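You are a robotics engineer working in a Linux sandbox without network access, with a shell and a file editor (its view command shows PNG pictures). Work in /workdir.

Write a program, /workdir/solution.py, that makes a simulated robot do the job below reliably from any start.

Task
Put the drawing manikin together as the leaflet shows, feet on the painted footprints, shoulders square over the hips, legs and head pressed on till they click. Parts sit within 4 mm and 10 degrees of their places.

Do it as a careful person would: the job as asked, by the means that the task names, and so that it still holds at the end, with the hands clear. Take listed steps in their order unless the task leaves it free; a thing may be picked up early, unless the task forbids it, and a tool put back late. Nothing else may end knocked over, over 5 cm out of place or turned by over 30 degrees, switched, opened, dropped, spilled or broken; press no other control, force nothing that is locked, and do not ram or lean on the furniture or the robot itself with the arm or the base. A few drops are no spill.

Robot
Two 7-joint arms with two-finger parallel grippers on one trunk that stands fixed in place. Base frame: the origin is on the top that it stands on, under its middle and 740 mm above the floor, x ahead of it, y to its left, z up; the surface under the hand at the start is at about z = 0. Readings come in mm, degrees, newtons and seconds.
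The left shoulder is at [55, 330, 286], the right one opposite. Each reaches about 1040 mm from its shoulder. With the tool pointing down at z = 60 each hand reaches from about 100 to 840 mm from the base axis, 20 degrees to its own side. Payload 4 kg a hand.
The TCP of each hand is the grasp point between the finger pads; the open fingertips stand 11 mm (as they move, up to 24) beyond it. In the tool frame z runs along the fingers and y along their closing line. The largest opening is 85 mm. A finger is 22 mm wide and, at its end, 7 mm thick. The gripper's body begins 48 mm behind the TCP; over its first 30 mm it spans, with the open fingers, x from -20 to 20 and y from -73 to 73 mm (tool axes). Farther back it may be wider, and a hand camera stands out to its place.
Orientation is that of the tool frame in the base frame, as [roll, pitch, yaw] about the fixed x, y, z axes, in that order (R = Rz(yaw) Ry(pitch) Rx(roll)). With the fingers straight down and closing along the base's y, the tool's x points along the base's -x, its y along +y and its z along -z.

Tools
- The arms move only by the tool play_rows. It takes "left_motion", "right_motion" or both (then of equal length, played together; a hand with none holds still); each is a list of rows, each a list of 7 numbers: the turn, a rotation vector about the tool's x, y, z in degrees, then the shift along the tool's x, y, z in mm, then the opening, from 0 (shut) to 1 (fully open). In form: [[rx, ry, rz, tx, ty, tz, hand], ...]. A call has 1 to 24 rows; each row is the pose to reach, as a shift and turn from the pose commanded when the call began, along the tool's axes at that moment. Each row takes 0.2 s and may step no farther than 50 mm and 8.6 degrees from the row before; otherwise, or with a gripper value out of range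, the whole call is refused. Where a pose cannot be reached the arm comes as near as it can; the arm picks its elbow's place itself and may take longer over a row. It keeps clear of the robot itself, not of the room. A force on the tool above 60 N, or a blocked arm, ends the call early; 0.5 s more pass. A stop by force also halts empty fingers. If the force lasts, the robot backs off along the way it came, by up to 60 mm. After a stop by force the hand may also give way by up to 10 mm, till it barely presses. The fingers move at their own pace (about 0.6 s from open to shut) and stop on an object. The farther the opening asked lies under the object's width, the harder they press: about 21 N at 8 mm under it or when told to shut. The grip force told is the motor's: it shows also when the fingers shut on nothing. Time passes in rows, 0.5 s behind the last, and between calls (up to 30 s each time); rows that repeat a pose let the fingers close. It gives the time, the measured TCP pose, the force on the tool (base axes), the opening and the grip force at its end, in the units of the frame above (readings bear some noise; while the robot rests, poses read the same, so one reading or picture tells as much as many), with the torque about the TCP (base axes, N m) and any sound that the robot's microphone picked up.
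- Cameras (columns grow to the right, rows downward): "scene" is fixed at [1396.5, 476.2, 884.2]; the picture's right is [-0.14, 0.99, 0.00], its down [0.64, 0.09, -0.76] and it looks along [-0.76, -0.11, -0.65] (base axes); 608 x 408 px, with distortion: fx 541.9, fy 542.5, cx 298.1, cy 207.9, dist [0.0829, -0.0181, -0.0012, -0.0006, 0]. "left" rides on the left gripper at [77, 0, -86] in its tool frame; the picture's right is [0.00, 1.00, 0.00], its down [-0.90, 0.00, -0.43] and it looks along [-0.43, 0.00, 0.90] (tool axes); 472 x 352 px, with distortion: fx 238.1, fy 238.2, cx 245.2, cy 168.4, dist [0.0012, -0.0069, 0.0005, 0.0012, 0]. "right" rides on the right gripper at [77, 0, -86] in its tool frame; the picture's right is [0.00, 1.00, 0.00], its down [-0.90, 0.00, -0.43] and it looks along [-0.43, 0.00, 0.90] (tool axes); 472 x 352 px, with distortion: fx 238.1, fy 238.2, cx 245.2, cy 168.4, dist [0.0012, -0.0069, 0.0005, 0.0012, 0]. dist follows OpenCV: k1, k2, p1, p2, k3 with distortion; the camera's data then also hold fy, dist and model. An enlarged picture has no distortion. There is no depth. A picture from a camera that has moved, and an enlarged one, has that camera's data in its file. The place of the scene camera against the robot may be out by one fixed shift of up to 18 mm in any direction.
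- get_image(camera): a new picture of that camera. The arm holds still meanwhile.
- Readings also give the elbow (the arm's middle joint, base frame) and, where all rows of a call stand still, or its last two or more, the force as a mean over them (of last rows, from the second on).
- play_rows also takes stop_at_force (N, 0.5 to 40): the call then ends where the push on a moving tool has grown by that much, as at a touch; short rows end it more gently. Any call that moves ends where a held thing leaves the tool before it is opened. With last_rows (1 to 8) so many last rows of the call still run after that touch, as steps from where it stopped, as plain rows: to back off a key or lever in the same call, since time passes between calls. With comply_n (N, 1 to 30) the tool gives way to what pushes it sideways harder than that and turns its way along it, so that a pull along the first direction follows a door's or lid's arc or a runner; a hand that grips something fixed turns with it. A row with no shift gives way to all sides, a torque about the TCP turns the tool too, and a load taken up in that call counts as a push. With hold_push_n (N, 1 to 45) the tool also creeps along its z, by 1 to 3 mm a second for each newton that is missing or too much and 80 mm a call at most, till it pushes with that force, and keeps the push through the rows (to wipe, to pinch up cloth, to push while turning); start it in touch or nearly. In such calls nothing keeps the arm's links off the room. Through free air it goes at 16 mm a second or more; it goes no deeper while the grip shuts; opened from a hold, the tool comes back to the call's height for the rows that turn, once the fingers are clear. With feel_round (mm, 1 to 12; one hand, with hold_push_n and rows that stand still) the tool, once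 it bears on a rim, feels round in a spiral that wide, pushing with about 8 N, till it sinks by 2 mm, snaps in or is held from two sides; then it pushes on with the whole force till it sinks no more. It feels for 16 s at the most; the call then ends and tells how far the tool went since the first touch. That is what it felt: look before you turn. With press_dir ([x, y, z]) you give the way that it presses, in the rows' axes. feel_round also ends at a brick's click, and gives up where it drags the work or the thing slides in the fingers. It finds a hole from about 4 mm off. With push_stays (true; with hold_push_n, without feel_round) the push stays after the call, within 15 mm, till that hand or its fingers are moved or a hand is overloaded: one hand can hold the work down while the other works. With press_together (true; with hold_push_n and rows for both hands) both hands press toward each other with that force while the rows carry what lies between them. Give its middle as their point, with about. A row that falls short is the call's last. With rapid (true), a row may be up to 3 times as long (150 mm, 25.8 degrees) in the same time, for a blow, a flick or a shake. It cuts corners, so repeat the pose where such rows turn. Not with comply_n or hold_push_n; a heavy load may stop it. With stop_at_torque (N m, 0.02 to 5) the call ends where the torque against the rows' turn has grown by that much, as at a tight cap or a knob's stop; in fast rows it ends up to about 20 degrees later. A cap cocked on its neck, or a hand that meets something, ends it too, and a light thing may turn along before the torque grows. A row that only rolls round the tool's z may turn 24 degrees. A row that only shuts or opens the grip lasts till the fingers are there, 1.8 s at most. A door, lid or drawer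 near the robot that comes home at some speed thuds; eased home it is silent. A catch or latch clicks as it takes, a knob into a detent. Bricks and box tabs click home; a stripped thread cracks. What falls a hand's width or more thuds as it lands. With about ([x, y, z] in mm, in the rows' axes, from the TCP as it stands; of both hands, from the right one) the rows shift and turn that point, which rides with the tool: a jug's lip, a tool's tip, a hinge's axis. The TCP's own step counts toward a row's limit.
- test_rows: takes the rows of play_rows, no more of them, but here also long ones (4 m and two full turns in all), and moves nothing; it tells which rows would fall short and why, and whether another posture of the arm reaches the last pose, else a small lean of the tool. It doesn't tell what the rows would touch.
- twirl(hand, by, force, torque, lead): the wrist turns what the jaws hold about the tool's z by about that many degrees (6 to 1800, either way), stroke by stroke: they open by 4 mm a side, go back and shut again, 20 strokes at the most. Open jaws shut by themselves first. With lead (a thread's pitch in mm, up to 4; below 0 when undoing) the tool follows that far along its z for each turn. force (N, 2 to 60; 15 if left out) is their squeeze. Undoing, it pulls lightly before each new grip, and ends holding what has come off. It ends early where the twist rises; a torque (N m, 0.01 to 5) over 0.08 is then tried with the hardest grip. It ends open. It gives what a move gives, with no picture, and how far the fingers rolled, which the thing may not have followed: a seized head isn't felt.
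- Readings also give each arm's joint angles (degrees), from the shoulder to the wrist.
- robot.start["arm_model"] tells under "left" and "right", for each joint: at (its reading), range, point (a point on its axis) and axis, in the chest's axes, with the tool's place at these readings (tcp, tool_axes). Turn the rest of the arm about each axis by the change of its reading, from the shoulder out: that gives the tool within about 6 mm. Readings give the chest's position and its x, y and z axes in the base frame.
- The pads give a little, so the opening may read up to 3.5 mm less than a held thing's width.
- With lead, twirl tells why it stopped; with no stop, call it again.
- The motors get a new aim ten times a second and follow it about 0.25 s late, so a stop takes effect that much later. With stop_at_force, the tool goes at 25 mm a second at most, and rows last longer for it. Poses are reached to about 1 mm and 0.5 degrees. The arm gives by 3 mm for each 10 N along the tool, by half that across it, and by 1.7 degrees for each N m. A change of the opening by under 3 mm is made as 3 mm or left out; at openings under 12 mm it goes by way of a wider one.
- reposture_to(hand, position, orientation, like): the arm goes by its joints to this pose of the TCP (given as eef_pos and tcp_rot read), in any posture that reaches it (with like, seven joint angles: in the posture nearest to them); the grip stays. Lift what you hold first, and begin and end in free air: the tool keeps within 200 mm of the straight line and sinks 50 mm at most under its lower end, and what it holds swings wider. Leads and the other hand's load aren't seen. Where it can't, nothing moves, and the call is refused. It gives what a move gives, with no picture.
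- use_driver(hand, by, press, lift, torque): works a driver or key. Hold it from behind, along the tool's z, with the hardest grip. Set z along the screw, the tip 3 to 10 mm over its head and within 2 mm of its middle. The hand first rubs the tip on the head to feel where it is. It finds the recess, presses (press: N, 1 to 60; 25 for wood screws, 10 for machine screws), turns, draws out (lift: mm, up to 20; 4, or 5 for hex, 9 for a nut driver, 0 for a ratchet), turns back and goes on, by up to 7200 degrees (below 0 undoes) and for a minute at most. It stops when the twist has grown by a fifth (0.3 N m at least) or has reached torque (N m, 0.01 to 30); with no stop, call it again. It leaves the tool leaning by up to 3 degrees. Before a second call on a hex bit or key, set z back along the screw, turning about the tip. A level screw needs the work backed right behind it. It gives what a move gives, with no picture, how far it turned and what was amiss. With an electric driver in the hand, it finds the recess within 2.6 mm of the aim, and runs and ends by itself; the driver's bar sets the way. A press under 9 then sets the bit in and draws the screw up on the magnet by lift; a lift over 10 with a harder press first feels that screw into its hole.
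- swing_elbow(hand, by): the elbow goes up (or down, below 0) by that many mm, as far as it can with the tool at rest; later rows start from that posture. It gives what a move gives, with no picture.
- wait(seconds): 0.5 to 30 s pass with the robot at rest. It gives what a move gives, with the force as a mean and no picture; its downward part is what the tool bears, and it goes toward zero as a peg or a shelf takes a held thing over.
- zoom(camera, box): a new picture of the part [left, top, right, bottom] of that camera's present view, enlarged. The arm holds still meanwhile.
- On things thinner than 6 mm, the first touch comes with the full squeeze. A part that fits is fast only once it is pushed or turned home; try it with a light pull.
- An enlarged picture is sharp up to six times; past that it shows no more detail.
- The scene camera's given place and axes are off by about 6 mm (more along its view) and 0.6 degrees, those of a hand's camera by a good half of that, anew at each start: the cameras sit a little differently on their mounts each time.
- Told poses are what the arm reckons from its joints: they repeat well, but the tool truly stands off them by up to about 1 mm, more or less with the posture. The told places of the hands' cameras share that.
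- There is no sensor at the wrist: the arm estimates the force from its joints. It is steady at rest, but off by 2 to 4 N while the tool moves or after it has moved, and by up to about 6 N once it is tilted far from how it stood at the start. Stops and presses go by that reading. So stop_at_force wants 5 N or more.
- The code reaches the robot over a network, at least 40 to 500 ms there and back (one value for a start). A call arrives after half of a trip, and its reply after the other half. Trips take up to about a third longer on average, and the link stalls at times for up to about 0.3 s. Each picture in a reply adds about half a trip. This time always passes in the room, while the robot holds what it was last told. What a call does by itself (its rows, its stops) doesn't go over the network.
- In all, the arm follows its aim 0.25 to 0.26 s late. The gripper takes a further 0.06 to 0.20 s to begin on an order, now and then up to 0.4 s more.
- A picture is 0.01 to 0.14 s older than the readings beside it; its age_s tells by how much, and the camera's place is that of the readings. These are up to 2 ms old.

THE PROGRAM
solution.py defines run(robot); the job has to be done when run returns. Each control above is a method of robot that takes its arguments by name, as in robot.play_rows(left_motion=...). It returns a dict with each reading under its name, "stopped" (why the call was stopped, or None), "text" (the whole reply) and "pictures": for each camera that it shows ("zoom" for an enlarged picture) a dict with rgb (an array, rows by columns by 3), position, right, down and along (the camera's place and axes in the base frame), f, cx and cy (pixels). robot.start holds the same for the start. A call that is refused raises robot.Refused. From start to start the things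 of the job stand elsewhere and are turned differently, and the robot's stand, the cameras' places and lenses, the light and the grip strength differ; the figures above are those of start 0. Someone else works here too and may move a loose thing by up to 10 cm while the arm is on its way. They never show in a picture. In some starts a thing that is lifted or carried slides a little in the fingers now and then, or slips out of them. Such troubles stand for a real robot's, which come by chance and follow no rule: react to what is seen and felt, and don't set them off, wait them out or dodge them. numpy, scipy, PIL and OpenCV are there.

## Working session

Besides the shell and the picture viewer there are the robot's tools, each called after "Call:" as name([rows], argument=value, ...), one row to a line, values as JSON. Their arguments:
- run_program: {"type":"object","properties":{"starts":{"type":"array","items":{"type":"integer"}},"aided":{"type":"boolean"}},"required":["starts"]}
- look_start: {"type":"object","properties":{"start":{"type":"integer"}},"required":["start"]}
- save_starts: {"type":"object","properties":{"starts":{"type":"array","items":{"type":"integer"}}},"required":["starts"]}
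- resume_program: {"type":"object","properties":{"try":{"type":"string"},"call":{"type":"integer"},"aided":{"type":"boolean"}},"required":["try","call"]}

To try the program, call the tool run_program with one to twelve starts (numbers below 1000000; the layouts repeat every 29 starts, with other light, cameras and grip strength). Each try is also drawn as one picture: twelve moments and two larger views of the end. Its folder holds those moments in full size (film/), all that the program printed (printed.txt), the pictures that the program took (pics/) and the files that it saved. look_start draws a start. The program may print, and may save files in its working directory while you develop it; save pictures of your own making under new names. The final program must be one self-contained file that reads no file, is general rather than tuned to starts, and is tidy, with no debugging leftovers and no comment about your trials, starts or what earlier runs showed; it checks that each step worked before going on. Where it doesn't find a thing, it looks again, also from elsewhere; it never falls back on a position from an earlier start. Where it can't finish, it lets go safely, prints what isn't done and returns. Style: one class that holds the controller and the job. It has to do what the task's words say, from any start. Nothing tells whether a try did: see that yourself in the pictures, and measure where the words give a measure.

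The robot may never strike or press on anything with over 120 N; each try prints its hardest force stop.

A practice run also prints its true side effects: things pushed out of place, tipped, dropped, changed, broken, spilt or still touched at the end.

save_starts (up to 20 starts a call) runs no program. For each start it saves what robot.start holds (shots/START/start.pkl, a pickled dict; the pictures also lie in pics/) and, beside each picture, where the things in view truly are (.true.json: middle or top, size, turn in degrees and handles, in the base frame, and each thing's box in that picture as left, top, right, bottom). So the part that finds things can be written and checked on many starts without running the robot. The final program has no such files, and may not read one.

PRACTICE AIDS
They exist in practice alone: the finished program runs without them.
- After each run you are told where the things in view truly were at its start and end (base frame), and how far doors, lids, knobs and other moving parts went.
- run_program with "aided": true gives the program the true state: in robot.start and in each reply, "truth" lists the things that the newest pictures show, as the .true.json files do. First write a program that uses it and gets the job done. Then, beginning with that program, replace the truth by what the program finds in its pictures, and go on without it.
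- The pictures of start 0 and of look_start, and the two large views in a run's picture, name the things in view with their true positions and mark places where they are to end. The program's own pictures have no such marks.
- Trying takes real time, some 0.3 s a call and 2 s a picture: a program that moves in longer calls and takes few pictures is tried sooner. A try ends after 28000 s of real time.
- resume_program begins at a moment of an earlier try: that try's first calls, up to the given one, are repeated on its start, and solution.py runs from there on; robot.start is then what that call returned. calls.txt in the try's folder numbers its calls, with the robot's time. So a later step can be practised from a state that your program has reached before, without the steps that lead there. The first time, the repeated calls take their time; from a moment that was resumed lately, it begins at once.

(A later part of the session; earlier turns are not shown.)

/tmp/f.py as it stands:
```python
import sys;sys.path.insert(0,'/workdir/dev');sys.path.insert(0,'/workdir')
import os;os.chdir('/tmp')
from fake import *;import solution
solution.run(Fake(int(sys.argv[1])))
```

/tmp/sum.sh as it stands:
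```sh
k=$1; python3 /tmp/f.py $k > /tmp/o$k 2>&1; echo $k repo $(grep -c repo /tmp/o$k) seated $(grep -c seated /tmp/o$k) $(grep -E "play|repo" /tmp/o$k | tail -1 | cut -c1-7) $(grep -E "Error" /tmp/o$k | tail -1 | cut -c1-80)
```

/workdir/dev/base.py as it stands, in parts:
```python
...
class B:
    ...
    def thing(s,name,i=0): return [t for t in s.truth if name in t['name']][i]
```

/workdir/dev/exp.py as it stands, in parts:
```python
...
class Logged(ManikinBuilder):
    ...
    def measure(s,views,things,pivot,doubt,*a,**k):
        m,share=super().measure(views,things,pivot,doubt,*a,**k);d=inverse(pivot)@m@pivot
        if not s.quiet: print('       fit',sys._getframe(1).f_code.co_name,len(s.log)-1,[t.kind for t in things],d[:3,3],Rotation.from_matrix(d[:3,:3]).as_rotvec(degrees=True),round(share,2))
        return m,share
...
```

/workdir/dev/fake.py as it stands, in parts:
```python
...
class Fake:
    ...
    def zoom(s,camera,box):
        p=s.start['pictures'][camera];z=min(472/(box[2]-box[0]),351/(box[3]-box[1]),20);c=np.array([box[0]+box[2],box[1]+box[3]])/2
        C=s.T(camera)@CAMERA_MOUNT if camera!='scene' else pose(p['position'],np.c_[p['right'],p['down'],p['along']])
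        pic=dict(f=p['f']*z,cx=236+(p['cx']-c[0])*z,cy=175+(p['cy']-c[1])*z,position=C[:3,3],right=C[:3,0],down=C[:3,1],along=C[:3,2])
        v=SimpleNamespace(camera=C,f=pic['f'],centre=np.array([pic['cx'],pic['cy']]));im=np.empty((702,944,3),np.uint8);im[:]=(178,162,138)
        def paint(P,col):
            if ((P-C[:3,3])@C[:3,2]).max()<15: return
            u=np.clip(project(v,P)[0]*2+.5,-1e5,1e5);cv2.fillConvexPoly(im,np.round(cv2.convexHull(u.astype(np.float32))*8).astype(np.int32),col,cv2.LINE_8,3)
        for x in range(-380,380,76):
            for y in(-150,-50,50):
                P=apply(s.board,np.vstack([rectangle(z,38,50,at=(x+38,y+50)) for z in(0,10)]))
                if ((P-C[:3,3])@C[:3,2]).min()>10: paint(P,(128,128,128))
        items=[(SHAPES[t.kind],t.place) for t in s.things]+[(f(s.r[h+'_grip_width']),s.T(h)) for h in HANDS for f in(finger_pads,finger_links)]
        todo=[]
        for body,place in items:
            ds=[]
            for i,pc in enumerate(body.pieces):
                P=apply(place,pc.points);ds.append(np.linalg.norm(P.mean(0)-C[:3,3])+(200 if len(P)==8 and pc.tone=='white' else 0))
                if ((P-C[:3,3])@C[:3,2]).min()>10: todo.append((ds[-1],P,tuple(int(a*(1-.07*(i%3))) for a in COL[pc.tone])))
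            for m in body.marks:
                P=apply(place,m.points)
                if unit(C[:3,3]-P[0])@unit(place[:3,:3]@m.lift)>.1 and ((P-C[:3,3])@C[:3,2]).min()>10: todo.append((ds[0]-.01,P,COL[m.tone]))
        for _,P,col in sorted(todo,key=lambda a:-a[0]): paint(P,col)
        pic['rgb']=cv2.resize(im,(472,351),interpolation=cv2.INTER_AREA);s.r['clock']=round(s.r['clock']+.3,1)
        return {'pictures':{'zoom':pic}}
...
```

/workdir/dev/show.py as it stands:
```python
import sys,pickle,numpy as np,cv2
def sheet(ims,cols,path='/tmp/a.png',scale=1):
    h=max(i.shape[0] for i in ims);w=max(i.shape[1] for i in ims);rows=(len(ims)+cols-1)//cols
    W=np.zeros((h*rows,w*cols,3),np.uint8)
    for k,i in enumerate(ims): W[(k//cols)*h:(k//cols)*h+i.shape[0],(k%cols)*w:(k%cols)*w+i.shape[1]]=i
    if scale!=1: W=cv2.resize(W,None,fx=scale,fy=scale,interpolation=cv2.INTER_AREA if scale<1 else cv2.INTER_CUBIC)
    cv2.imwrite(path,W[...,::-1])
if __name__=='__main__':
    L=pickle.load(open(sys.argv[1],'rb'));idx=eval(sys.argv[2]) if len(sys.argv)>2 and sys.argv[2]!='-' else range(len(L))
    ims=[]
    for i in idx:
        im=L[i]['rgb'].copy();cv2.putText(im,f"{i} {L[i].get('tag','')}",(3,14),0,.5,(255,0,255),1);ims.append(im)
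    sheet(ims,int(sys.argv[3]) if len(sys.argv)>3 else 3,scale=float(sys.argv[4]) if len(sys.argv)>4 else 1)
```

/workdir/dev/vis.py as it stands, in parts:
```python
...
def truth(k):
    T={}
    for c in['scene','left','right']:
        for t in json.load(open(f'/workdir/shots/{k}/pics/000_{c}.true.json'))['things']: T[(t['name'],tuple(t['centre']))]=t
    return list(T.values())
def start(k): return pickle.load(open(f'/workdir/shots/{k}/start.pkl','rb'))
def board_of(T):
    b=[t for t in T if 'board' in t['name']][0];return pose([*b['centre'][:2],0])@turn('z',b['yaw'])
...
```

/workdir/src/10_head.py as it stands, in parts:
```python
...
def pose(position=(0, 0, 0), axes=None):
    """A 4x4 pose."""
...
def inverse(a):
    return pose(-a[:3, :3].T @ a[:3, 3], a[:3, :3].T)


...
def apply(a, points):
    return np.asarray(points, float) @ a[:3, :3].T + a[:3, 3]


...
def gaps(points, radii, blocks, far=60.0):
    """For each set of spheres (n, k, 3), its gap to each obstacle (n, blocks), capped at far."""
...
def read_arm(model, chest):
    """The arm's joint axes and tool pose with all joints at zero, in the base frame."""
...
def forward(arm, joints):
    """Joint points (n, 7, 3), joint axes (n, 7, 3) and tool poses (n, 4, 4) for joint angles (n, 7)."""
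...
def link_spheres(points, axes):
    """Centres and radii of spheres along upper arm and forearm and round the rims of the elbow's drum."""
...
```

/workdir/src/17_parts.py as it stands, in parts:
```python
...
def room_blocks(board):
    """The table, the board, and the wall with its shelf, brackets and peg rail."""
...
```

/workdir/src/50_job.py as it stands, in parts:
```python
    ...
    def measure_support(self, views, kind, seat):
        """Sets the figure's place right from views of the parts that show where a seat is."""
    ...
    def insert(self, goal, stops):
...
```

```bash
cd /workdir; sed -i "s/            for m in body.marks:/            for m in [m for m in body.marks if m.tone!='crease']:/" dev/fake.py
time (for k in 0 18 5 22 7 9 14 15; do echo $k; done | xargs -P 2 -n 1 bash /tmp/sum.sh)
```

```text
0 repo 5 seated 4 205.5 RuntimeError: the seat of the chest is not where it was
18 repo 8 seated 4 195.3 RuntimeError: the seat of the chest is not where it was
22 repo 6 seated 4 175.5 RuntimeError: the seat of the chest is not where it was
5 repo 13 seated 9 327.8
7 repo 7 seated 4 188.8 RuntimeError: the seat of the chest is not where it was
9 repo 8 seated 4 189.6 RuntimeError: the seat of the chest is not where it was
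14 repo 3 seated 4 189.8 RuntimeError: the seat of the chest is not where it was
15 repo 6 seated 4 180.8 RuntimeError: the seat of the chest is not where it was
real	2m46.414s
user	4m48.723s
sys	0m2.296s
```

View /workdir/start0/pics/000_scene.png

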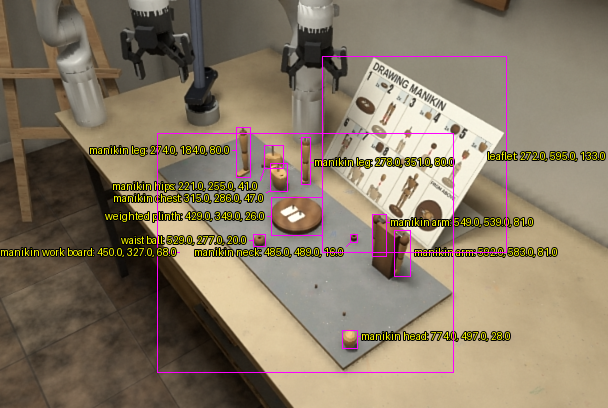

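```bash
cd /workdir; tail -22 /tmp/o0 | cut -c1-200; grep -E "=====|fit measure_supp" /tmp/o5 | cut -c1-150
```

```text
 201.9 play l 9 {'stop_at_force': 7} [428.5 348.5 253.8] q [-132  -51  -74  102  -49   94 -164] F [0. 0. 0.] w 33.07612316958638 0.1 ['']
short -1.0000006763056035
 202.9 play l 1  [428.5 348.5 253.8] q [-132  -51  -74  102  -49   94 -164] F [0. 0. 0.] w 40.07612316958638 0.1 ['']
 204.5 play l 4  [428.4 348.5 308.8] q [-131  -47  -71   95  -45  100 -167] F [0. 0. 0.] w 40.07612316958638 0.1 ['']
 205.5 play l 1  [428.4 348.5 308.8] q [-131  -47  -71   95  -45  100 -167] F [0. 0. 0.] w 70.0 0.1 ['']
       fit measure_support 50 ['hips', 'ball'] [-0.1 -0.1  0.1] [0. 0. 0.] 0.42
Traceback (most recent call last):
  File "/tmp/f.py", line 4, in <module>
    solution.run(Fake(int(sys.argv[1])))
    ~~~~~~~~~~~~^^^^^^^^^^^^^^^^^^^^^^^^
  File "/workdir/solution.py", line 25, in run
    b.pick(t,g);b.seat()
                ~~~~~~^^
  File "/tmp/built_3817.py", line 1225, in seat
    self.insert(goal, stops)
    ~~~~~~~~~~~^^^^^^^^^^^^^
  File "/tmp/built_3817.py", line 1243, in insert
    self.measure_support([view], thing.kind, goal.seat)
    ~~~~~~~~~~~~~~~~~~~~^^^^^^^^^^^^^^^^^^^^^^^^^^^^^^^
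  File "/tmp/built_3817.py", line 1191, in measure_support
    raise RuntimeError(f"the seat of the {kind} is not where it was")
RuntimeError: the seat of the chest is not where it was
===== leg cost 21 width 22.7 tool [ -0.    0.  119.1] [ 0. -0. -1.] 2.9
       fit measure_support 23 ['plinth'] [0.  0.  0.2] [-0.1  0.   0.1] 1.0
       fit measure_support 24 ['plinth'] [0. 0. 0.] [-0.  0.  0.] 1.0
       fit measure_support 25 ['plinth'] [ 0.  -0.1 -0.1] [0.  0.  0.4] 1.0
===== leg cost 45 width 22.7 tool [ -0.   -0.  119.1] [ 0.  0. -1.] 3.1
       fit measure_support 29 ['plinth'] [-0.  -0.1  0. ] [-0.1 -0.1 -0.6] 1.0
       fit measure_support 30 ['plinth'] [-0.  0. -0.] [-0.1 -0.1  0. ] 1.0
       fit measure_support 31 ['plinth'] [-0.  -0.1 -0. ] [ 0.  -0.  -0.2] 1.0
===== hips cost 73 width 32 tool [ 4.5 -0.  26.9] [-0.3  0.  -1. ] 0.2
       fit measure_support 35 ['leg', 'leg'] [-0.3  0.1  0.3] [0.  0.  0.7] 0.75
       fit measure_support 36 ['leg', 'leg'] [ 0. -0.  0.] [0. 0. 0.] 0.76
       fit measure_support 37 ['leg', 'leg'] [ 0.1 -0.1 -0. ] [-0.  -0.  -0.4] 1.0
===== ball cost 31 width 27.5 tool [ 0.  -0.  25.8] [-0.  0. -1.] 0.8
       fit measure_support 41 ['hips'] [-0.   0.5 -0.6] [-0.1  0.1  0.4] 0.57
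       fit measure_support 42 ['hips'] [ 0.  -0.2 -0.4] [0.  0.  0.2] 0.56
       fit measure_support 43 ['hips'] [-0.1  0.   0. ] [ 0.  -0.  -0.1] 0.54
===== chest cost 52 width 33.8 tool [-0.  -0.  48.3] [ 0.  0. -1.] 0.6
       fit measure_support 47 ['hips', 'ball'] [ 0.3 -0.  -0. ] [-0.   0.  -0.2] 0.63
       fit measure_support 48 ['hips', 'ball'] [0.1 0.  0. ] [-0.   0.1  0. ] 0.62
       fit measure_support 49 ['hips', 'ball'] [-0.1 -0.1  0.1] [-0.  -0.   0.4] 0.49
===== arm cost 36 width 18.8 tool [20.5 -0.  14.3] [ 0.  0. -1.] 1.2
       fit measure_support 53 ['chest'] [ 0.  -0.4 -0.8] [-0.  -0.  -0.4] 0.7
       fit measure_support 54 ['chest'] [ 0.   0.1 -0.2] [-0.1 -0.  -0. ] 0.65
       fit measure_support 55 ['chest'] [-0.1  0.1  0.2] [0.  0.  0.1] 0.53
===== arm cost 71 width 18.8 tool [20.5  0.   9.3] [ 0. -0. -1.] 0.6
       fit measure_support 59 ['chest'] [ 0.3 -0.1  0. ] [-0.  0.  0.] 0.79
       fit measure_support 60 ['chest'] [-0.1  0.  -0.2] [-0.  -0.  -0.2] 0.83
       fit measure_support 61 ['chest'] [0.2 0.1 0.2] [0.  0.  0.1] 0.73
===== neck cost 39 width 15 tool [-0.   0.  25.9] [ 0. -0. -1.] 0.8
       fit measure_support 65 ['chest'] [-0.2 -0.1 -0.1] [-0.  0.  0.] 0.68
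       fit measure_support 66 ['chest'] [-0.1  0.  -0.2] [-0.  -0.   0.1] 0.63
       fit measure_support 67 ['chest'] [ 0.  -0.1  0.1] [ 0. -0. -0.] 0.58
===== head cost 63 width 27 tool [ 1.1  2.  27.5] [-0.1 -0.2 -1. ] 1.3
       fit measure_support 71 ['chest', 'neck'] [0.2 0.  0.1] [-0.  0.  0.] 0.69
       fit measure_support 72 ['chest', 'neck'] [-0.1  0.1 -0.2] [-0.  0.  0.] 0.66
       fit measure_support 73 ['chest', 'neck'] [ 0.  -0.1  0. ] [ 0. -0. -0.] 0.51
```

```bash
cd /workdir; python3 - <<'E'
s=open('src/50_job.py').read()
s=s.replace("""        self.measure_support([view], thing.kind, goal.seat)
        moved, share = self.measure([view], [thing], thing.place""","""        try:
            self.measure_support([view], thing.kind, goal.seat)
        except RuntimeError as e:
            print(e)
        moved, share = self.measure([view], [thing], thing.place""")
open('src/50_job.py','w').write(s)
E
```

```text
(no output)
```

Call:
run_program(starts=[0,5,18,22], aided=true)

```text
start 0: the program crashed; ended at 247 s after 119 calls; force stops 0; side effects: manikin chest is still touched; picture: runs/012_start0/film.png
truly, at the start (base frame, mm): manikin hips middle [221.0, 255.0, 41.0], turned -79.0 degrees; waist ball middle [529.0, 277.0, 20.0], turned -59.0 degrees; manikin chest middle [315.0, 286.0, 47.0], turned 38.0 degrees; manikin arm middle [549.0, 539.0, 81.0], turned -135.0 degrees; manikin arm middle [592.0, 583.0, 81.0], turned 45.0 degrees; manikin neck middle [485.0, 489.0, 16.0], turned 166.0 degrees; manikin leg middle [278.0, 351.0, 80.0], turned -88.0 degrees; manikin leg middle [274.0, 184.0, 80.0], turned 55.0 degrees; manikin head middle [774.0, 497.0, 28.0], turned 158.0 degrees; leaflet middle [272.0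, 595.0, 133.0], turned 41.0 degrees; weighted plinth middle [429.0, 349.0, 26.0], turned 45.0 degrees; manikin work board middle [450.0, 327.0, 68.0], turned 45.0 degrees
truly, at the end (base frame, mm): manikin hips middle [429.0, 348.0, 189.0], turned -135.0 degrees; waist ball middle [430.0, 348.0, 198.0], turned -33.0 degrees; manikin chest middle [398.0, 382.0, 293.0], turned 45.0 degrees; manikin arm middle [549.0, 539.0, 81.0], turned -135.0 degrees; manikin arm middle [592.0, 583.0, 81.0], turned 45.0 degrees; manikin neck middle [485.0, 489.0, 16.0], turned 166.0 degrees; manikin leg middle [426.0, 332.0, 100.0], turned 45.0 degrees; manikin leg middle [446.0, 352.0, 100.0], turned 45.0 degrees; manikin head middle [774.0, 497.0, 28.0], turned 158.0 degrees; weighted plinth middle [429.0, 349.0, 26.0], turned 45.0 degrees; manikin work board middle [450.0, 327.0, 68.0], turned 45.0 degrees; leaflet middle [272.0, 595.0, 133.0], turned 41.0 degrees
 -0.5  2.7] w 27.4 21.5 
short 0.21402846052217228
 206.7 play l 1  [429.2 346.9 212.6] q [-139  -25 -116  108  -25   63  138] F [ 0.6 -1.2  1.1] w 34.6 0.1 
 208.4 play l 4  [429.2 346.8 267.8] q [-136  -20 -113  101  -20   71  133] F [ 0.6 -1.6 -1.8] w 34.6 0.1 
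 209.9 play l 1  [429.3 347.  267.9] q [-136  -20 -113  101  -20   71  133] F [ 0.6 -1.4 -1.6] w 70.3 0.0 
       fit measure_support 45 ['hips'] [-0.3 -0.1 -0.1] [ 0.1  0.1 -0. ] 0.76
       fit insert 45 ['ball'] [ 0.1 -0.2 -0.1] [ 0.3  0.  -1.7] 0.87
seated ball [ 0.1 -0.2 -0.1] [ 0.3  0.  -1.7] 0.872
===== chest cost 41 width 33.8 tool [-0.  -0.  48.3] [ 0.  0. -1.] 0.4
 215.2 play l 3  [429.3 346.9 310.4] q [-134  -18 -111   95  -18   78  131] F [ 0.8 -0.8 -1.1] w 48.3 0.0 
 230.5 repo l 0  [287.5 321.8 309.4] q [-109  -46  -49  114  -33   98 -153] F [-0.3 -1.  -0.1] w 48.3 0.2 
 232.6 play l 6  [286.7 320.9 144.2] q [-118  -53  -69  136  -50   76 -141] F [-0.2 -0.6 -0.2] w 48.3 0.0 
       fit confirm 46 ['chest'] [ 0.4 -1.9 -0.5] [-0.2 -0.  -0.6] 0.96
 234.9 play l 3  [315.9 283.7 127.2] q [-115  -58  -74  133  -57   79 -148] F [-0.2  0.2  0.4] w 48.3 0.1 
       fit confirm 47 ['chest'] [-0.2  0.   0.3] [-0.2  0.  -0.1] 0.91
 239.6 play l 15 {'stop_at_force': 9} [315.1 284.7  58.3] q [-120  -65  -85  138  -70   75 -140] F [-0.7 -1.1  0.8] w 48.3 0.0 
 241.6 play l 1  [315.2 284.5  58.6] q [-120  -65  -85  138  -70   75 -140] F [-0.8 -1.7  0.5] w 33.4 20.8 
 243.5 play l 5  [316.2 283.9  93.2] q [-118  -61  -80  136  -63   77 -144] F [-0.8 -2.  -1.6] w 33.4 20.5 
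 246.1 play l 8  [396.8 380.3 309.6] q [-133  -45  -68  100  -42   98 -160] F [-0.6 -1.  -1. ] w 33.4 20.9 
       fit measure_hold 48 ['chest'] [-0.1  0.1  0.5] [ 0.4 -2.   0.5] 0.41
Traceback (most recent call last):
  File "solution.py", line 25, in run
    b.pick(t,g);b.seat()
                ~~~~~~^^
  File "/tmp/built_4095.py", line 1214, in seat
    self.measure_hold(self.look(hand, apply(thing.place, SHAPES[thing.kind].points), 6))
    ~~~~~~~~~~~~~~~~~^^^^^^^^^^^^^^^^^^^^^^^^^^^^^^^^^^^^^^^^^^^^^^^^^^^^^^^^^^^^^^^^^^^
  File "/tmp/built_4095.py", line 1170, in measure_hold
    raise RuntimeError(f"can't tell how the {thing.kind} sits in the fingers")
RuntimeError: can't tell how the chest sits in the fingers

start 5: the program crashed; ended at 163 s after 101 calls; force stops 0; side effects: manikin waist is still touched; pressed on leaflet shelf with the arm or base; picture: runs/012_start5/film.png
truly, at the start (base frame, mm): manikin hips middle [735.0, -576.0, 41.0], turned 137.0 degrees; waist ball middle [486.0, -544.0, 20.0], turned 100.0 degrees; manikin chest middle [456.0, -146.0, 47.0], turned 55.0 degrees; manikin arm middle [239.0, -229.0, 81.0], turned -45.0 degrees; manikin arm middle [195.0, -185.0, 81.0], turned 135.0 degrees; manikin neck middle [327.0, -296.0, 16.0], turned 46.0 degrees; manikin leg middle [481.0, -443.0, 80.0], turned -4.0 degrees; manikin leg middle [580.0, -502.0, 80.0], turned 169.0 degrees; manikin head middle [236.0, -324.0, 28.0], turned -44.0 degrees; weighted plinth middle [429.0, -349.0, 26.0], turned 135.0 degrees; manikin work board middle [450.0, -327.0, 68.0], turned 135.0 degrees; leaflet middle [307.0, -604.0, 133.0], turned 140.0 degrees
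truly, at the end (base frame, mm): manikin hips middle [429.0, -349.0, 189.0], turned 135.0 degrees; waist ball middle [431.0, -336.0, 241.0], turned 64.0 degrees; manikin chest middle [456.0, -146.0, 47.0], turned 55.0 degrees; manikin arm middle [239.0, -229.0, 81.0], turned -45.0 degrees; manikin arm middle [195.0, -185.0, 81.0], turned 135.0 degrees; manikin neck middle [327.0, -296.0, 16.0], turned 46.0 degrees; manikin leg middle [426.0, -332.0, 100.0], turned 135.0 degrees; manikin leg middle [446.0, -352.0, 100.0], turned 135.0 degrees; manikin head middle [236.0, -324.0, 28.0], turned -44.0 degrees; weighted plinth middle [429.0, -349.0, 26.0], turned 135.0 degrees; manikin work board middle [450.0, -327.0, 68.0], turned 135.0 degrees; leaflet middle [307.0, -604.0, 133.0], turned 140.0 degrees
51  51 -67] F [-0.7  0.  -0.1] w 41.1 0.1 
 144.3 play r 1  [ 485.2 -544.    36. ] q [121 -53 131 101  51  51 -67] F [-1.1 -0.2 -0.1] w 27.4 24.9 
 145.9 play r 5  [ 484.7 -544.3   72.1] q [120 -50 128 100  48  55 -65] F [-0.9 -0.5 -4.1] w 27.4 24.9 
 149.4 play r 9  [ 473.5 -347.2  286.8] q [ 135  -23  123   93   20   75 -105] F [-0.6 -0.8 -1.7] w 27.4 24.7 
       fit measure_hold 40 ['ball'] [-0.2  0.1 -1. ] [0.7 0.4 0.4] 0.97
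       fit measure_support 41 ['hips'] [ 1.5  0.1 -0.2] [-0.  -0.  -0.1] 0.85
 153.2 play r 3  [ 436.7 -343.9  260.4] q [ 130  -20  121  102   18   69 -104] F [-1.3  0.4  0.7] w 27.4 25.1 ['the right upper arm leant on something, up to 82 N', 'hardest press of base, trunk or arm so far: 79 N', 'stops so far: 1', 'stopped in row 3 (right hand): the arm was blocked (upper arm on something outside); the commanded pose is now the measured one']
 157.2 play r 2  [ 432.8 -339.5  253.9] q [ 130  -20  120  104   17   68 -104] F [-0.5 -0.8 -0.3] w 27.4 25.1 ['the right upper arm leant on something, up to 97 N', 'hardest press of base, trunk or arm so far: 97 N', 'stops so far: 2', 'stopped in row 2 (right hand): the arm was blocked (upper arm on something outside); the commanded pose is now the measured one']
 161.0 play r 2  [ 432.8 -337.8  257.2] q [ 129  -20  120  103   17   68 -104] F [ 2.1 -0.4 -2.5] w 27.4 25.3 ['the right upper arm leant on something, up to 106 N', 'hardest press of base, trunk or arm so far: 106 N', 'stops so far: 3', 'stopped in row 2 (right hand): the arm was blocked (upper arm on something outside); the commanded pose is now the measured one']
 163.0 play r 2  [ 431.7 -336.7  255.5] q [ 129  -20  119  104   17   68 -104] F [-1.7 -0.3  0.6] w 27.4 24.4 ['the right upper arm leant on something, up to 73 N', 'hardest press of base, trunk or arm so far: 106 N', 'stops so far: 4', 'stopped in row 2 (right hand): the arm was blocked (upper arm on something outside); the commanded pose is now the measured one']
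Traceback (most recent call last):
  File "solution.py", line 25, in run
    b.pick(t,g);b.seat()
                ~~~~~~^^
  File "/tmp/built_4121.py", line 1219, in seat
    raise RuntimeError(f"the {thing.kind} can't be brought over its seat")
RuntimeError: the ball can't be brought over its seat

start 18: the program ran to its end; ended at 388 s after 220 calls; force stops 0; side effects: none; picture: runs/012_start18/film.png
truly, at the start (base frame, mm): manikin hips middle [567.0, -652.0, 41.0], turned -128.0 degrees; waist ball middle [543.0, -520.0, 20.0], turned -177.0 degrees; manikin chest middle [553.0, -252.0, 47.0], turned -32.0 degrees; manikin arm middle [239.0, -229.0, 81.0], turned -45.0 degrees; manikin arm middle [195.0, -185.0, 81.0], turned 135.0 degrees; manikin neck middle [321.0, -208.0, 16.0], turned -146.0 degrees; manikin leg middle [725.0, -446.0, 80.0], turned -69.0 degrees; manikin leg middle [484.0, -463.0, 80.0], turned 111.0 degrees; manikin head middle [192.0, -83.0, 28.0], turned 135.0 degrees; leaflet middle [258.0, -573.0, 133.0], turned 132.0 degrees; weighted plinth middle [429.0, -348.0, 26.0], turned 135.0 degrees; manikin work board middle [451.0, -327.0, 68.0], turned 135.0 degrees
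truly, at the end (base frame, mm): manikin hips middle [429.0, -348.0, 189.0], turned -45.0 degrees; waist ball middle [429.0, -348.0, 198.0], turned -156.0 degrees; manikin chest middle [429.0, -348.0, 244.0], turned -45.0 degrees; manikin arm middle [451.0, -370.0, 204.0], turned -45.0 degrees; manikin arm middle [408.0, -327.0, 204.0], turned 135.0 degrees; manikin neck middle [429.0, -348.0, 264.0], turned -179.0 degrees; manikin leg middle [426.0, -332.0, 100.0], turned 136.0 degrees; manikin leg middle [446.0, -352.0, 100.0], turned 135.0 degrees; manikin head middle [429.0, -348.0, 288.0], turned -27.0 degrees; weighted plinth middle [429.0, -348.0, 26.0], turned 135.0 degrees; manikin work board middle [451.0, -327.0, 68.0], turned 135.0 degrees; leaflet middle [258.0, -573.0, 133.0], turned 132.0 degrees
play r 3  [237.  -83.7 122.9] q [ -92  -23 -132  127  -26   41   69] F [ 1.4  1.3 -0.2] w 41.7 0.1 
       fit confirm 69 ['head'] [-1.8  0.9  0.7] [ 0.  -0.  -1.3] 0.67
 358.4 play r 3  [190.  -81.7 107.8] q [ -85  -22 -133  132  -28   36   62] F [1.7 0.9 0.8] w 41.7 0.0 
       fit confirm 70 ['head'] [0.4 0.5 0.9] [-0.   0.  -1.4] 0.8
 362.4 play r 14 {'stop_at_force': 9} [190.7 -81.4  39.6] q [ -98  -32 -148  136  -47   23   78] F [1.7 1.5 2.8] w 41.7 0.1 
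 364.2 play r 1  [190.6 -81.4  39.7] q [ -98  -32 -148  136  -47   23   78] F [1.1 1.3 2.8] w 26.9 28.5 
 365.9 play r 5  [190.4 -81.4  75.3] q [ -90  -27 -138  134  -37   30   70] F [ 1.3  0.5 -0.6] w 26.9 29.2 
 372.5 play r 23  [ 472.3 -336.7  349.4] q [-135  -36  -89   81  -37   98  -34] F [-0.3  1.3  0.7] w 26.9 29.0 
       fit measure_hold 71 ['head'] [-0.2 -0.1 -0.2] [0.  0.1 0.1] 0.92
       fit measure_support 72 ['chest', 'neck'] [-1.3 -0.2 -0.2] [ 0.   0.  -0.3] 0.74
 374.6 play r 3  [ 429.2 -348.2  333.7] q [-129  -34  -84   91  -34   93  -31] F [1.6 1.8 0.9] w 26.9 29.4 
       fit measure_hold 73 ['head'] [-0.1 -0.1  0.1] [ 0.  -0.1  0.1] 0.88
       fit measure_support 73 ['chest', 'neck'] [ 0.3  0.  -0.1] [-0.   0.1  0. ] 0.75
 377.2 play r 6 {'stop_at_force': 8} [ 430.2 -348.9  312.2] q [-129  -35  -85   94  -35   90  -30] F [1.3 0.  3.3] w 26.9 28.9 
 379.4 play r 8 {'stop_at_force': 7} [ 429.8 -349.1  304.2] q [-129  -36  -85   95  -35   89  -29] F [0.1 0.8 3.3] w 26.9 28.6 ["stopped in row 7 (right hand): the force on the tool changed by as much as was asked; the commanded pose now lies on the row's line, as far along as the tool got"]
short 6.284866919805836
 382.1 play r 10 {'hold_push_n': 22} [ 431.2 -349.5  298.4] q [-129  -36  -85   96  -36   88  -29] F [-0.8  0.4 22.7] w 26.9 29.3 ['heard: snap']
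short after press 0.48472964077598135
 383.7 play r 1  [ 431.1 -349.8  297.9] q [-129  -36  -85   96  -36   88  -29] F [0.7 0.2 2.1] w 33.9 0.1 
 385.2 play r 4  [ 429.8 -349.   345.1] q [-129  -33  -84   89  -33   95  -31] F [-0.2  0.7 -0.1] w 33.9 0.0 
 386.5 play r 1  [ 429.8 -348.8  344.8] q [-129  -33  -84   89  -33   95  -31] F [ 0.1  0.7 -0.2] w 70.0 0.1 
       fit measure_support 74 ['chest', 'neck'] [-0.3 -0.3  0.2] [-0.1  0.   0.2] 0.74
       fit insert 74 ['head'] [0.1 0.1 0.6] [-0.6 -0.  -1. ] 0.76
seated head [0.1 0.1 0.6] [-0.6 -0.  -1. ] 0.7571428571428571
 388.1 play r 2  [ 430.1 -348.9  380.2] q [-130  -32  -83   83  -32  100  -33] F [ 0.4  1.  -1.7] w 70.0 0.1

start 22: the program crashed; ended at 38 s after 36 calls; force stops 0; side effects: none; picture: runs/012_start22/film.png
truly, at the start (base frame, mm): manikin hips middle [244.0, 128.0, 41.0], turned -89.0 degrees; waist ball middle [342.0, 240.0, 20.0], turned 65.0 degrees; manikin chest middle [513.0, 422.0, 47.0], turned -103.0 degrees; manikin arm middle [549.0, 539.0, 81.0], turned -135.0 degrees; manikin arm middle [592.0, 583.0, 81.0], turned 45.0 degrees; manikin neck middle [639.0, 358.0, 16.0], turned -137.0 degrees; manikin leg middle [150.0, 233.0, 80.0], turned 152.0 degrees; manikin leg middle [262.0, -17.0, 80.0], turned -12.0 degrees; manikin head middle [573.0, 364.0, 28.0], turned -164.0 degrees; leaflet middle [282.0, 542.0, 133.0], turned 43.0 degrees; weighted plinth middle [429.0, 349.0, 26.0], turned 45.0 degrees; manikin work board middle [450.0, 327.0, 68.0], turned 45.0 degrees
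truly, at the end (base frame, mm): manikin hips middle [244.0, 128.0, 41.0], turned -89.0 degrees; waist ball middle [342.0, 241.0, 20.0], turned 64.0 degrees; manikin chest middle [513.0, 422.0, 47.0], turned -103.0 degrees; manikin arm middle [549.0, 539.0, 81.0], turned -135.0 degrees; manikin arm middle [592.0, 583.0, 81.0], turned 45.0 degrees; manikin neck middle [639.0, 358.0, 16.0], turned -137.0 degrees; manikin leg middle [150.0, 233.0, 80.0], turned 152.0 degrees; manikin leg middle [276.0, 232.0, 20.0], turned -52.0 degrees; manikin head middle [573.0, 364.0, 28.0], turned -164.0 degrees; weighted plinth middle [429.0, 349.0, 26.0], turned 45.0 degrees; manikin work board middle [450.0, 327.0, 68.0], turned 45.0 degrees; leaflet middle [282.0, 542.0, 133.0], turned 43.0 degrees
nfirm 21 ['leg'] [1.1 0.7 0.1] [-0.1 -0.2 -0.6] 0.81
  28.1 play l 3  [264.9  -6.6 199.6] q [ -92  -24 -135  104  -19   60 -159] F [ 0.1  1.3 -1.2] w 36.9 0.0 
       fit confirm 22 ['leg'] [-0.  -0.3 -0.4] [ 0.1 -0.   0. ] 0.78
  32.2 play l 16 {'stop_at_force': 9} [265.   -7.3 128.7] q [ -95  -30 -139  111  -26   48 -152] F [ 0.5 -0.2  0.7] w 36.9 0.0 
  33.6 play l 1  [265.   -7.3 128.6] q [ -95  -30 -139  111  -26   48 -152] F [ 0.4 -0.2  0.6] w 22.4 28.5 
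  35.1 play l 5  [265.2  -6.8 164.3] q [ -93  -27 -137  108  -22   54 -155] F [-1.4  0.2 -0.9] w 22.4 29.0 
  38.2 play l 13  [395.8 257.2 280.9] q [-111  -21 -100  103  -21   74 -159] F [-1.2 -0.4  0. ] w 0.0 23.4 ['heard: thud', 'stopped in row 12 (left hand): the held thing left the tool; the commanded pose is now the measured one']
Traceback (most recent call last):
  File "solution.py", line 25, in run
    b.pick(t,g);b.seat()
                ~~~~~~^^
  File "/tmp/built_4113.py", line 1213, in seat
    self.stand_off(hand, stops[0], passable)
    ~~~~~~~~~~~~~~^^^^^^^^^^^^^^^^^^^^^^^^^^
  File "/tmp/built_4113.py", line 987, in stand_off
    if not self.visit(hand, goals, lambda goal: self.path_test(hand, [goal, near], blocks, spheres, then), opening):
           ~~~~~~~~~~^^^^^^^^^^^^^^^^^^^^^^^^^^^^^^^^^^^^^^^^^^^^^^^^^^^^^^^^^^^^^^^^^^^^^^^^^^^^^^^^^^^^^^^^^^^^^^
  File "/tmp/built_4113.py", line 978, in visit
    return any(self.travel(hand, goal, then and then(goal), opening, effort)
  File "/tmp/built_4113.py", line 978, in <genexpr>
    return any(self.travel(hand, goal, then and then(goal), opening, effort)
               ~~~~~~~~~~~^^^^^^^^^^^^^^^^^^^^^^^^^^^^^^^^^^^^^^^^^^^^^^^^^^
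  File "/tmp/built_4113.py", line 971, in travel
    if (self.follow(hand, first, opening) and all(self.reposture(hand, joints) for joints in route)
        ~~~~~~~~~~~^^^^^^^^^^^^^^^^^^^^^^
  File "/tmp/built_4113.py", line 947, in follow
    reply = self.play(hand, path + path[-1:], opening)
  File "/tmp/built_4113.py", line 929, in play
    self.check_grip()
    ~~~~~~~~~~~~~~~^^
  File "/tmp/built_4113.py", line 729, in check_grip
    raise RuntimeError(f"the {lost.kind} has left the fingers")
RuntimeError: the leg has left the fingers
```

View /workdir/runs/012_start5/film.png

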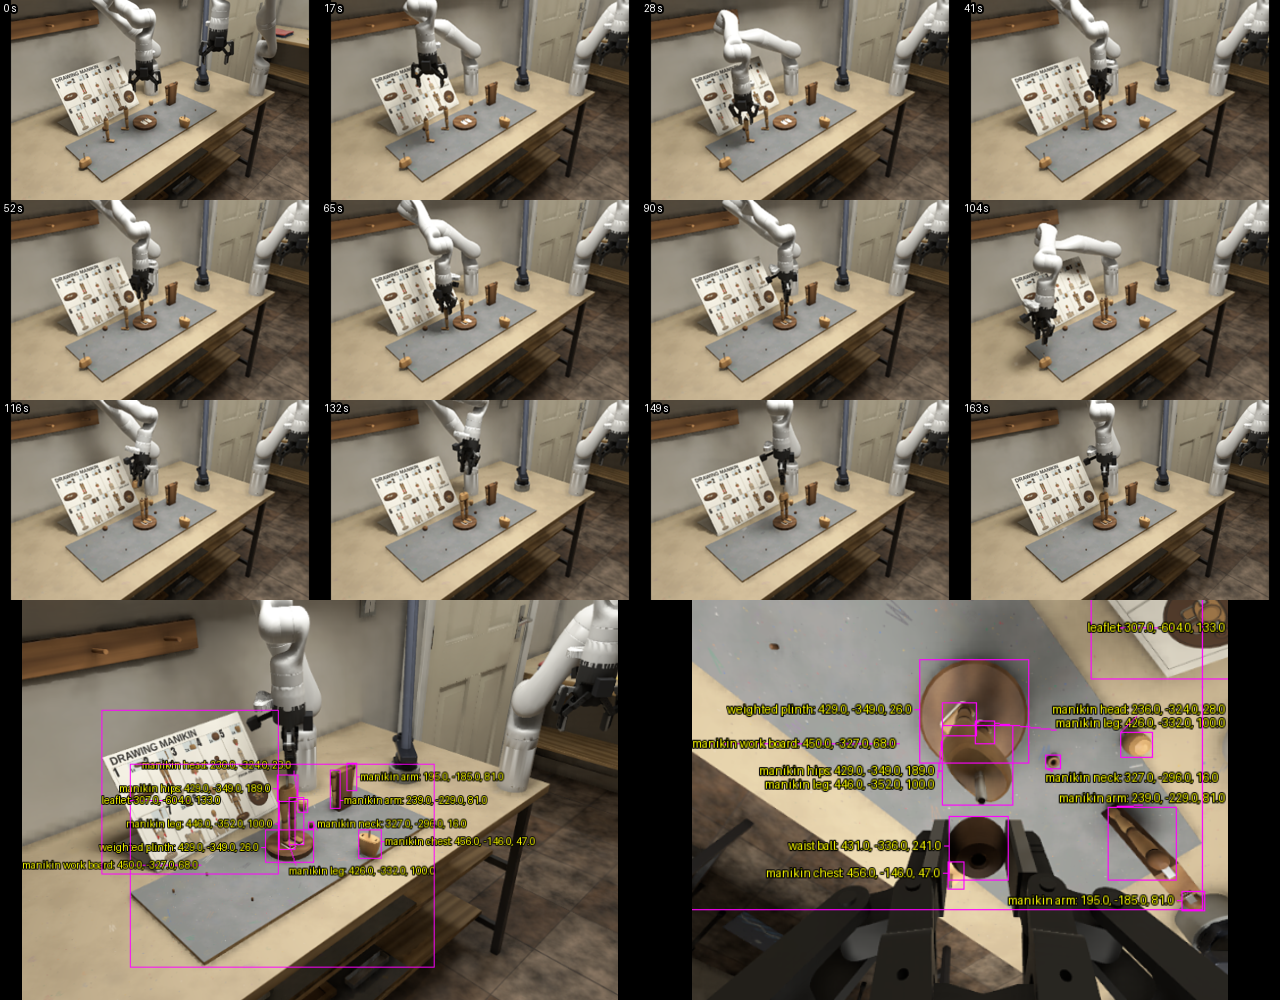

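```bash
cd /workdir; cat > /tmp/c.py <<'E'
import sys;sys.path.insert(0,'/workdir/dev')
from vis import *
def show(k,q,h='right'):
    S=start(k);chest=pose(S['chest position'],np.array(S['chest axes']).T);arm=read_arm(S['arm_model'][h],chest);B=board_of(truth(k))
    p,a,t=forward(arm,np.array([q],float));c,r=link_spheres(p,a);g=gaps(c,r,room_blocks(B),200)[0]
    print(k,q,'elbow(board)',apply(inverse(B),p[0,3]).round(),'hinge',(a[0,3]@B[:3,:3]).round(2),'along',(a[0,2]@B[:3,:3]).round(2),'gaps',g.round())
show(5,[130,-20,121,102,18,69,-104]);show(5,[129,-20,119,104,17,68,-104]);show(5,[135,-23,123,93,20,75,-105])
for q in([-69,-16,-41,105,-15,84,-93],[-39,-22,-86,132,76,26,29],[-43,-25,-84,130,73,18,32]): show(6,q)
show(0,[-136,-20,-113,101,-20,71,133],'left');show(0,[-134,-18,-111,95,-18,78,131],'left')
E
python3 /tmp/c.py; grep -E "leant|blocked" -r runs/*/printed.txt | cut -c1-220 | head -20
```

```text
5 [130, -20, 121, 102, 18, 69, -104] elbow(board) [134. 275. 683.] hinge [ 0.76 -0.58  0.29] along [ 0.34 -0.03 -0.94] gaps [200 200 177   8 179 200 200 168 200 200]
5 [129, -20, 119, 104, 17, 68, -104] elbow(board) [134. 278. 683.] hinge [ 0.77 -0.57  0.3 ] along [ 0.34 -0.04 -0.94] gaps [200 200 175   7 178 200 200 167 200 200]
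5 [135, -23, 123, 93, 20, 75, -105] elbow(board) [114. 263. 675.] hinge [ 0.77 -0.54  0.33] along [ 0.39  0.   -0.92] gaps [200 200 182  19 184 200 200 165 200 200]
6 [-69, -16, -41, 105, -15, 84, -93] elbow(board) [387. 236. 689.] hinge [ 0.27 -0.95 -0.18] along [-0.25  0.11 -0.96] gaps [200 200 177  -3 200 200 200 200 200 168]
6 [-39, -22, -86, 132, 76, 26, 29] elbow(board) [436. 307. 673.] hinge [ 0.93  0.03 -0.37] along [-0.37 -0.04 -0.93] gaps [200 200 162  -1 200 200 200 200 200  74]
6 [-43, -25, -84, 130, 73, 18, 32] elbow(board) [457. 296. 664.] hinge [ 0.9  -0.07 -0.42] along [-0.42 -0.01 -0.91] gaps [200 200 168   6 200 200 200 200 200  69]
0 [-136, -20, -113, 101, -20, 71, 133] elbow(board) [-285.  128.  679.] hinge [0.38 0.87 0.31] along [ 0.01 -0.34  0.94] gaps [200 200 198  96 181 142 135 200 200 200]
0 [-134, -18, -111, 95, -18, 78, 131] elbow(board) [-290.  142.  684.] hinge [0.37 0.88 0.29] along [-0.01 -0.31  0.95] gaps [200 200 196  81 179 140 133 200 200 200]
runs/006_start6/printed.txt:post r [ 316.6 -360.5  366.1] err [-113.4  -10.5  -33.9] [  7.3   0.4 123.1] q [-69 -16 -41 105 -15  84 -93] F [0.5, 1.9, -1.6] w 85.3 0.0 stopped (right hand): the arm was blocked (upper arm 
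runs/006_start6/printed.txt:go r [ 319.4 -361.6  345.6] err [-109.6  -13.6   85.6] [  -3.8   -7.3 -160.7] q [-69 -15 -43 108 -14  79 -80] F [0.6, 2.4, -2.1] w 85.3 0.0 stopped in row 4 (right hand): the arm was blocked (
runs/006_start6/printed.txt:    ['the right upper arm leant on something, up to 78 N', 'hardest press of base, trunk or arm so far: 75 N', 'stops so far: 2', 'stopped in row 4 (right hand): the arm was blocked (upper arm
runs/008_start6/printed.txt:play r 17 [ 446.8 -317.8  122.3] q [-138  -46 -107  110  -50   67  119] F [ 0.4  1.7 -0.9] w 15.1 29.5 213.6 ['stops so far: 1', 'stopped in row 14 (left hand): the arm was blocked (hand on th
runs/008_start6/printed.txt:play r 4 [ 359.7 -338.1  114.2] q [-136  -40 -105  124  -46   59  135] F [ 1.   0.6 -2.3] w 55.7 0.0 216.2 ['stops so far: 2', 'stopped in row 4 (left hand): the arm was blocked (hand on the o
runs/008_start6/printed.txt:play r 16 [ 373.9 -216.8   84.8] q [-120  -56  -99  117  122  -76  -22] F [-0.7  0.8 -2.5] w 0.0 24.7 257.0 ['stops so far: 6, the hardest at 70 N', 'stopped in row 8 (left hand): the arm was 
runs/008_start6/printed.txt:play r 4 [ 333.7 -215.5  106.9] q [-106  -52  -94  123  129  -68  -16] F [ 0.   1.8 -2.8] w 55.1 0.0 260.1 ['stops so far: 7, the hardest at 70 N', 'stopped in row 4 (right hand): the arm was 
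runs/008_start6/printed.txt:repo r 0 [ 417.8 -110.7  340.2] q [-39 -22 -86 132  76  26  29] F [-0.8  7.4 -1.7] w 55.1 0.1 269.3 ['the right upper arm leant on something, up to 55 N', 'hardest press of base, trunk or arm 
runs/008_start6/printed.txt:repo r 0 [432.4 -94.7 347.7] q [-43 -25 -84 130  73  18  32] F [-1.8  7.9 -1.5] w 55.1 0.1 273.6 ['the right upper arm leant on something, up to 66 N', 'hardest press of base, trunk or arm so 
runs/011_start18/printed.txt: 121.9 play r 15 {'stop_at_force': 9} [ 570.1 -652.3   42.8] q [117 -80  97  72  79  86  45] F [0.2 1.3 1.3] w 45.6 0.1 ['the right upper arm leant on something, up to 38 N', 'hardest press o
runs/011_start18/printed.txt: 123.4 play r 4  [ 565.4 -651.   100.1] q [117 -76  94  69  75  92  46] F [-0.1 -0.3 -0.6] w 45.6 0.0 ['the right upper arm leant on something, up to 38 N', 'hardest press of base, trunk or a
runs/012_start5/printed.txt: 153.2 play r 3  [ 436.7 -343.9  260.4] q [ 130  -20  121  102   18   69 -104] F [-1.3  0.4  0.7] w 27.4 25.1 ['the right upper arm leant on something, up to 82 N', 'hardest press of base, tru
runs/012_start5/printed.txt: 157.2 play r 2  [ 432.8 -339.5  253.9] q [ 130  -20  120  104   17   68 -104] F [-0.5 -0.8 -0.3] w 27.4 25.1 ['the right upper arm leant on something, up to 97 N', 'hardest press of base, tru
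runs/012_start5/printed.txt: 161.0 play r 2  [ 432.8 -337.8  257.2] q [ 129  -20  120  103   17   68 -104] F [ 2.1 -0.4 -2.5] w 27.4 25.3 ['the right upper arm leant on something, up to 106 N', 'hardest press of base, tr
runs/012_start5/printed.txt: 163.0 play r 2  [ 431.7 -336.7  255.5] q [ 129  -20  119  104   17   68 -104] F [-1.7 -0.3  0.6] w 27.4 24.4 ['the right upper arm leant on something, up to 73 N', 'hardest press of base, tru
```

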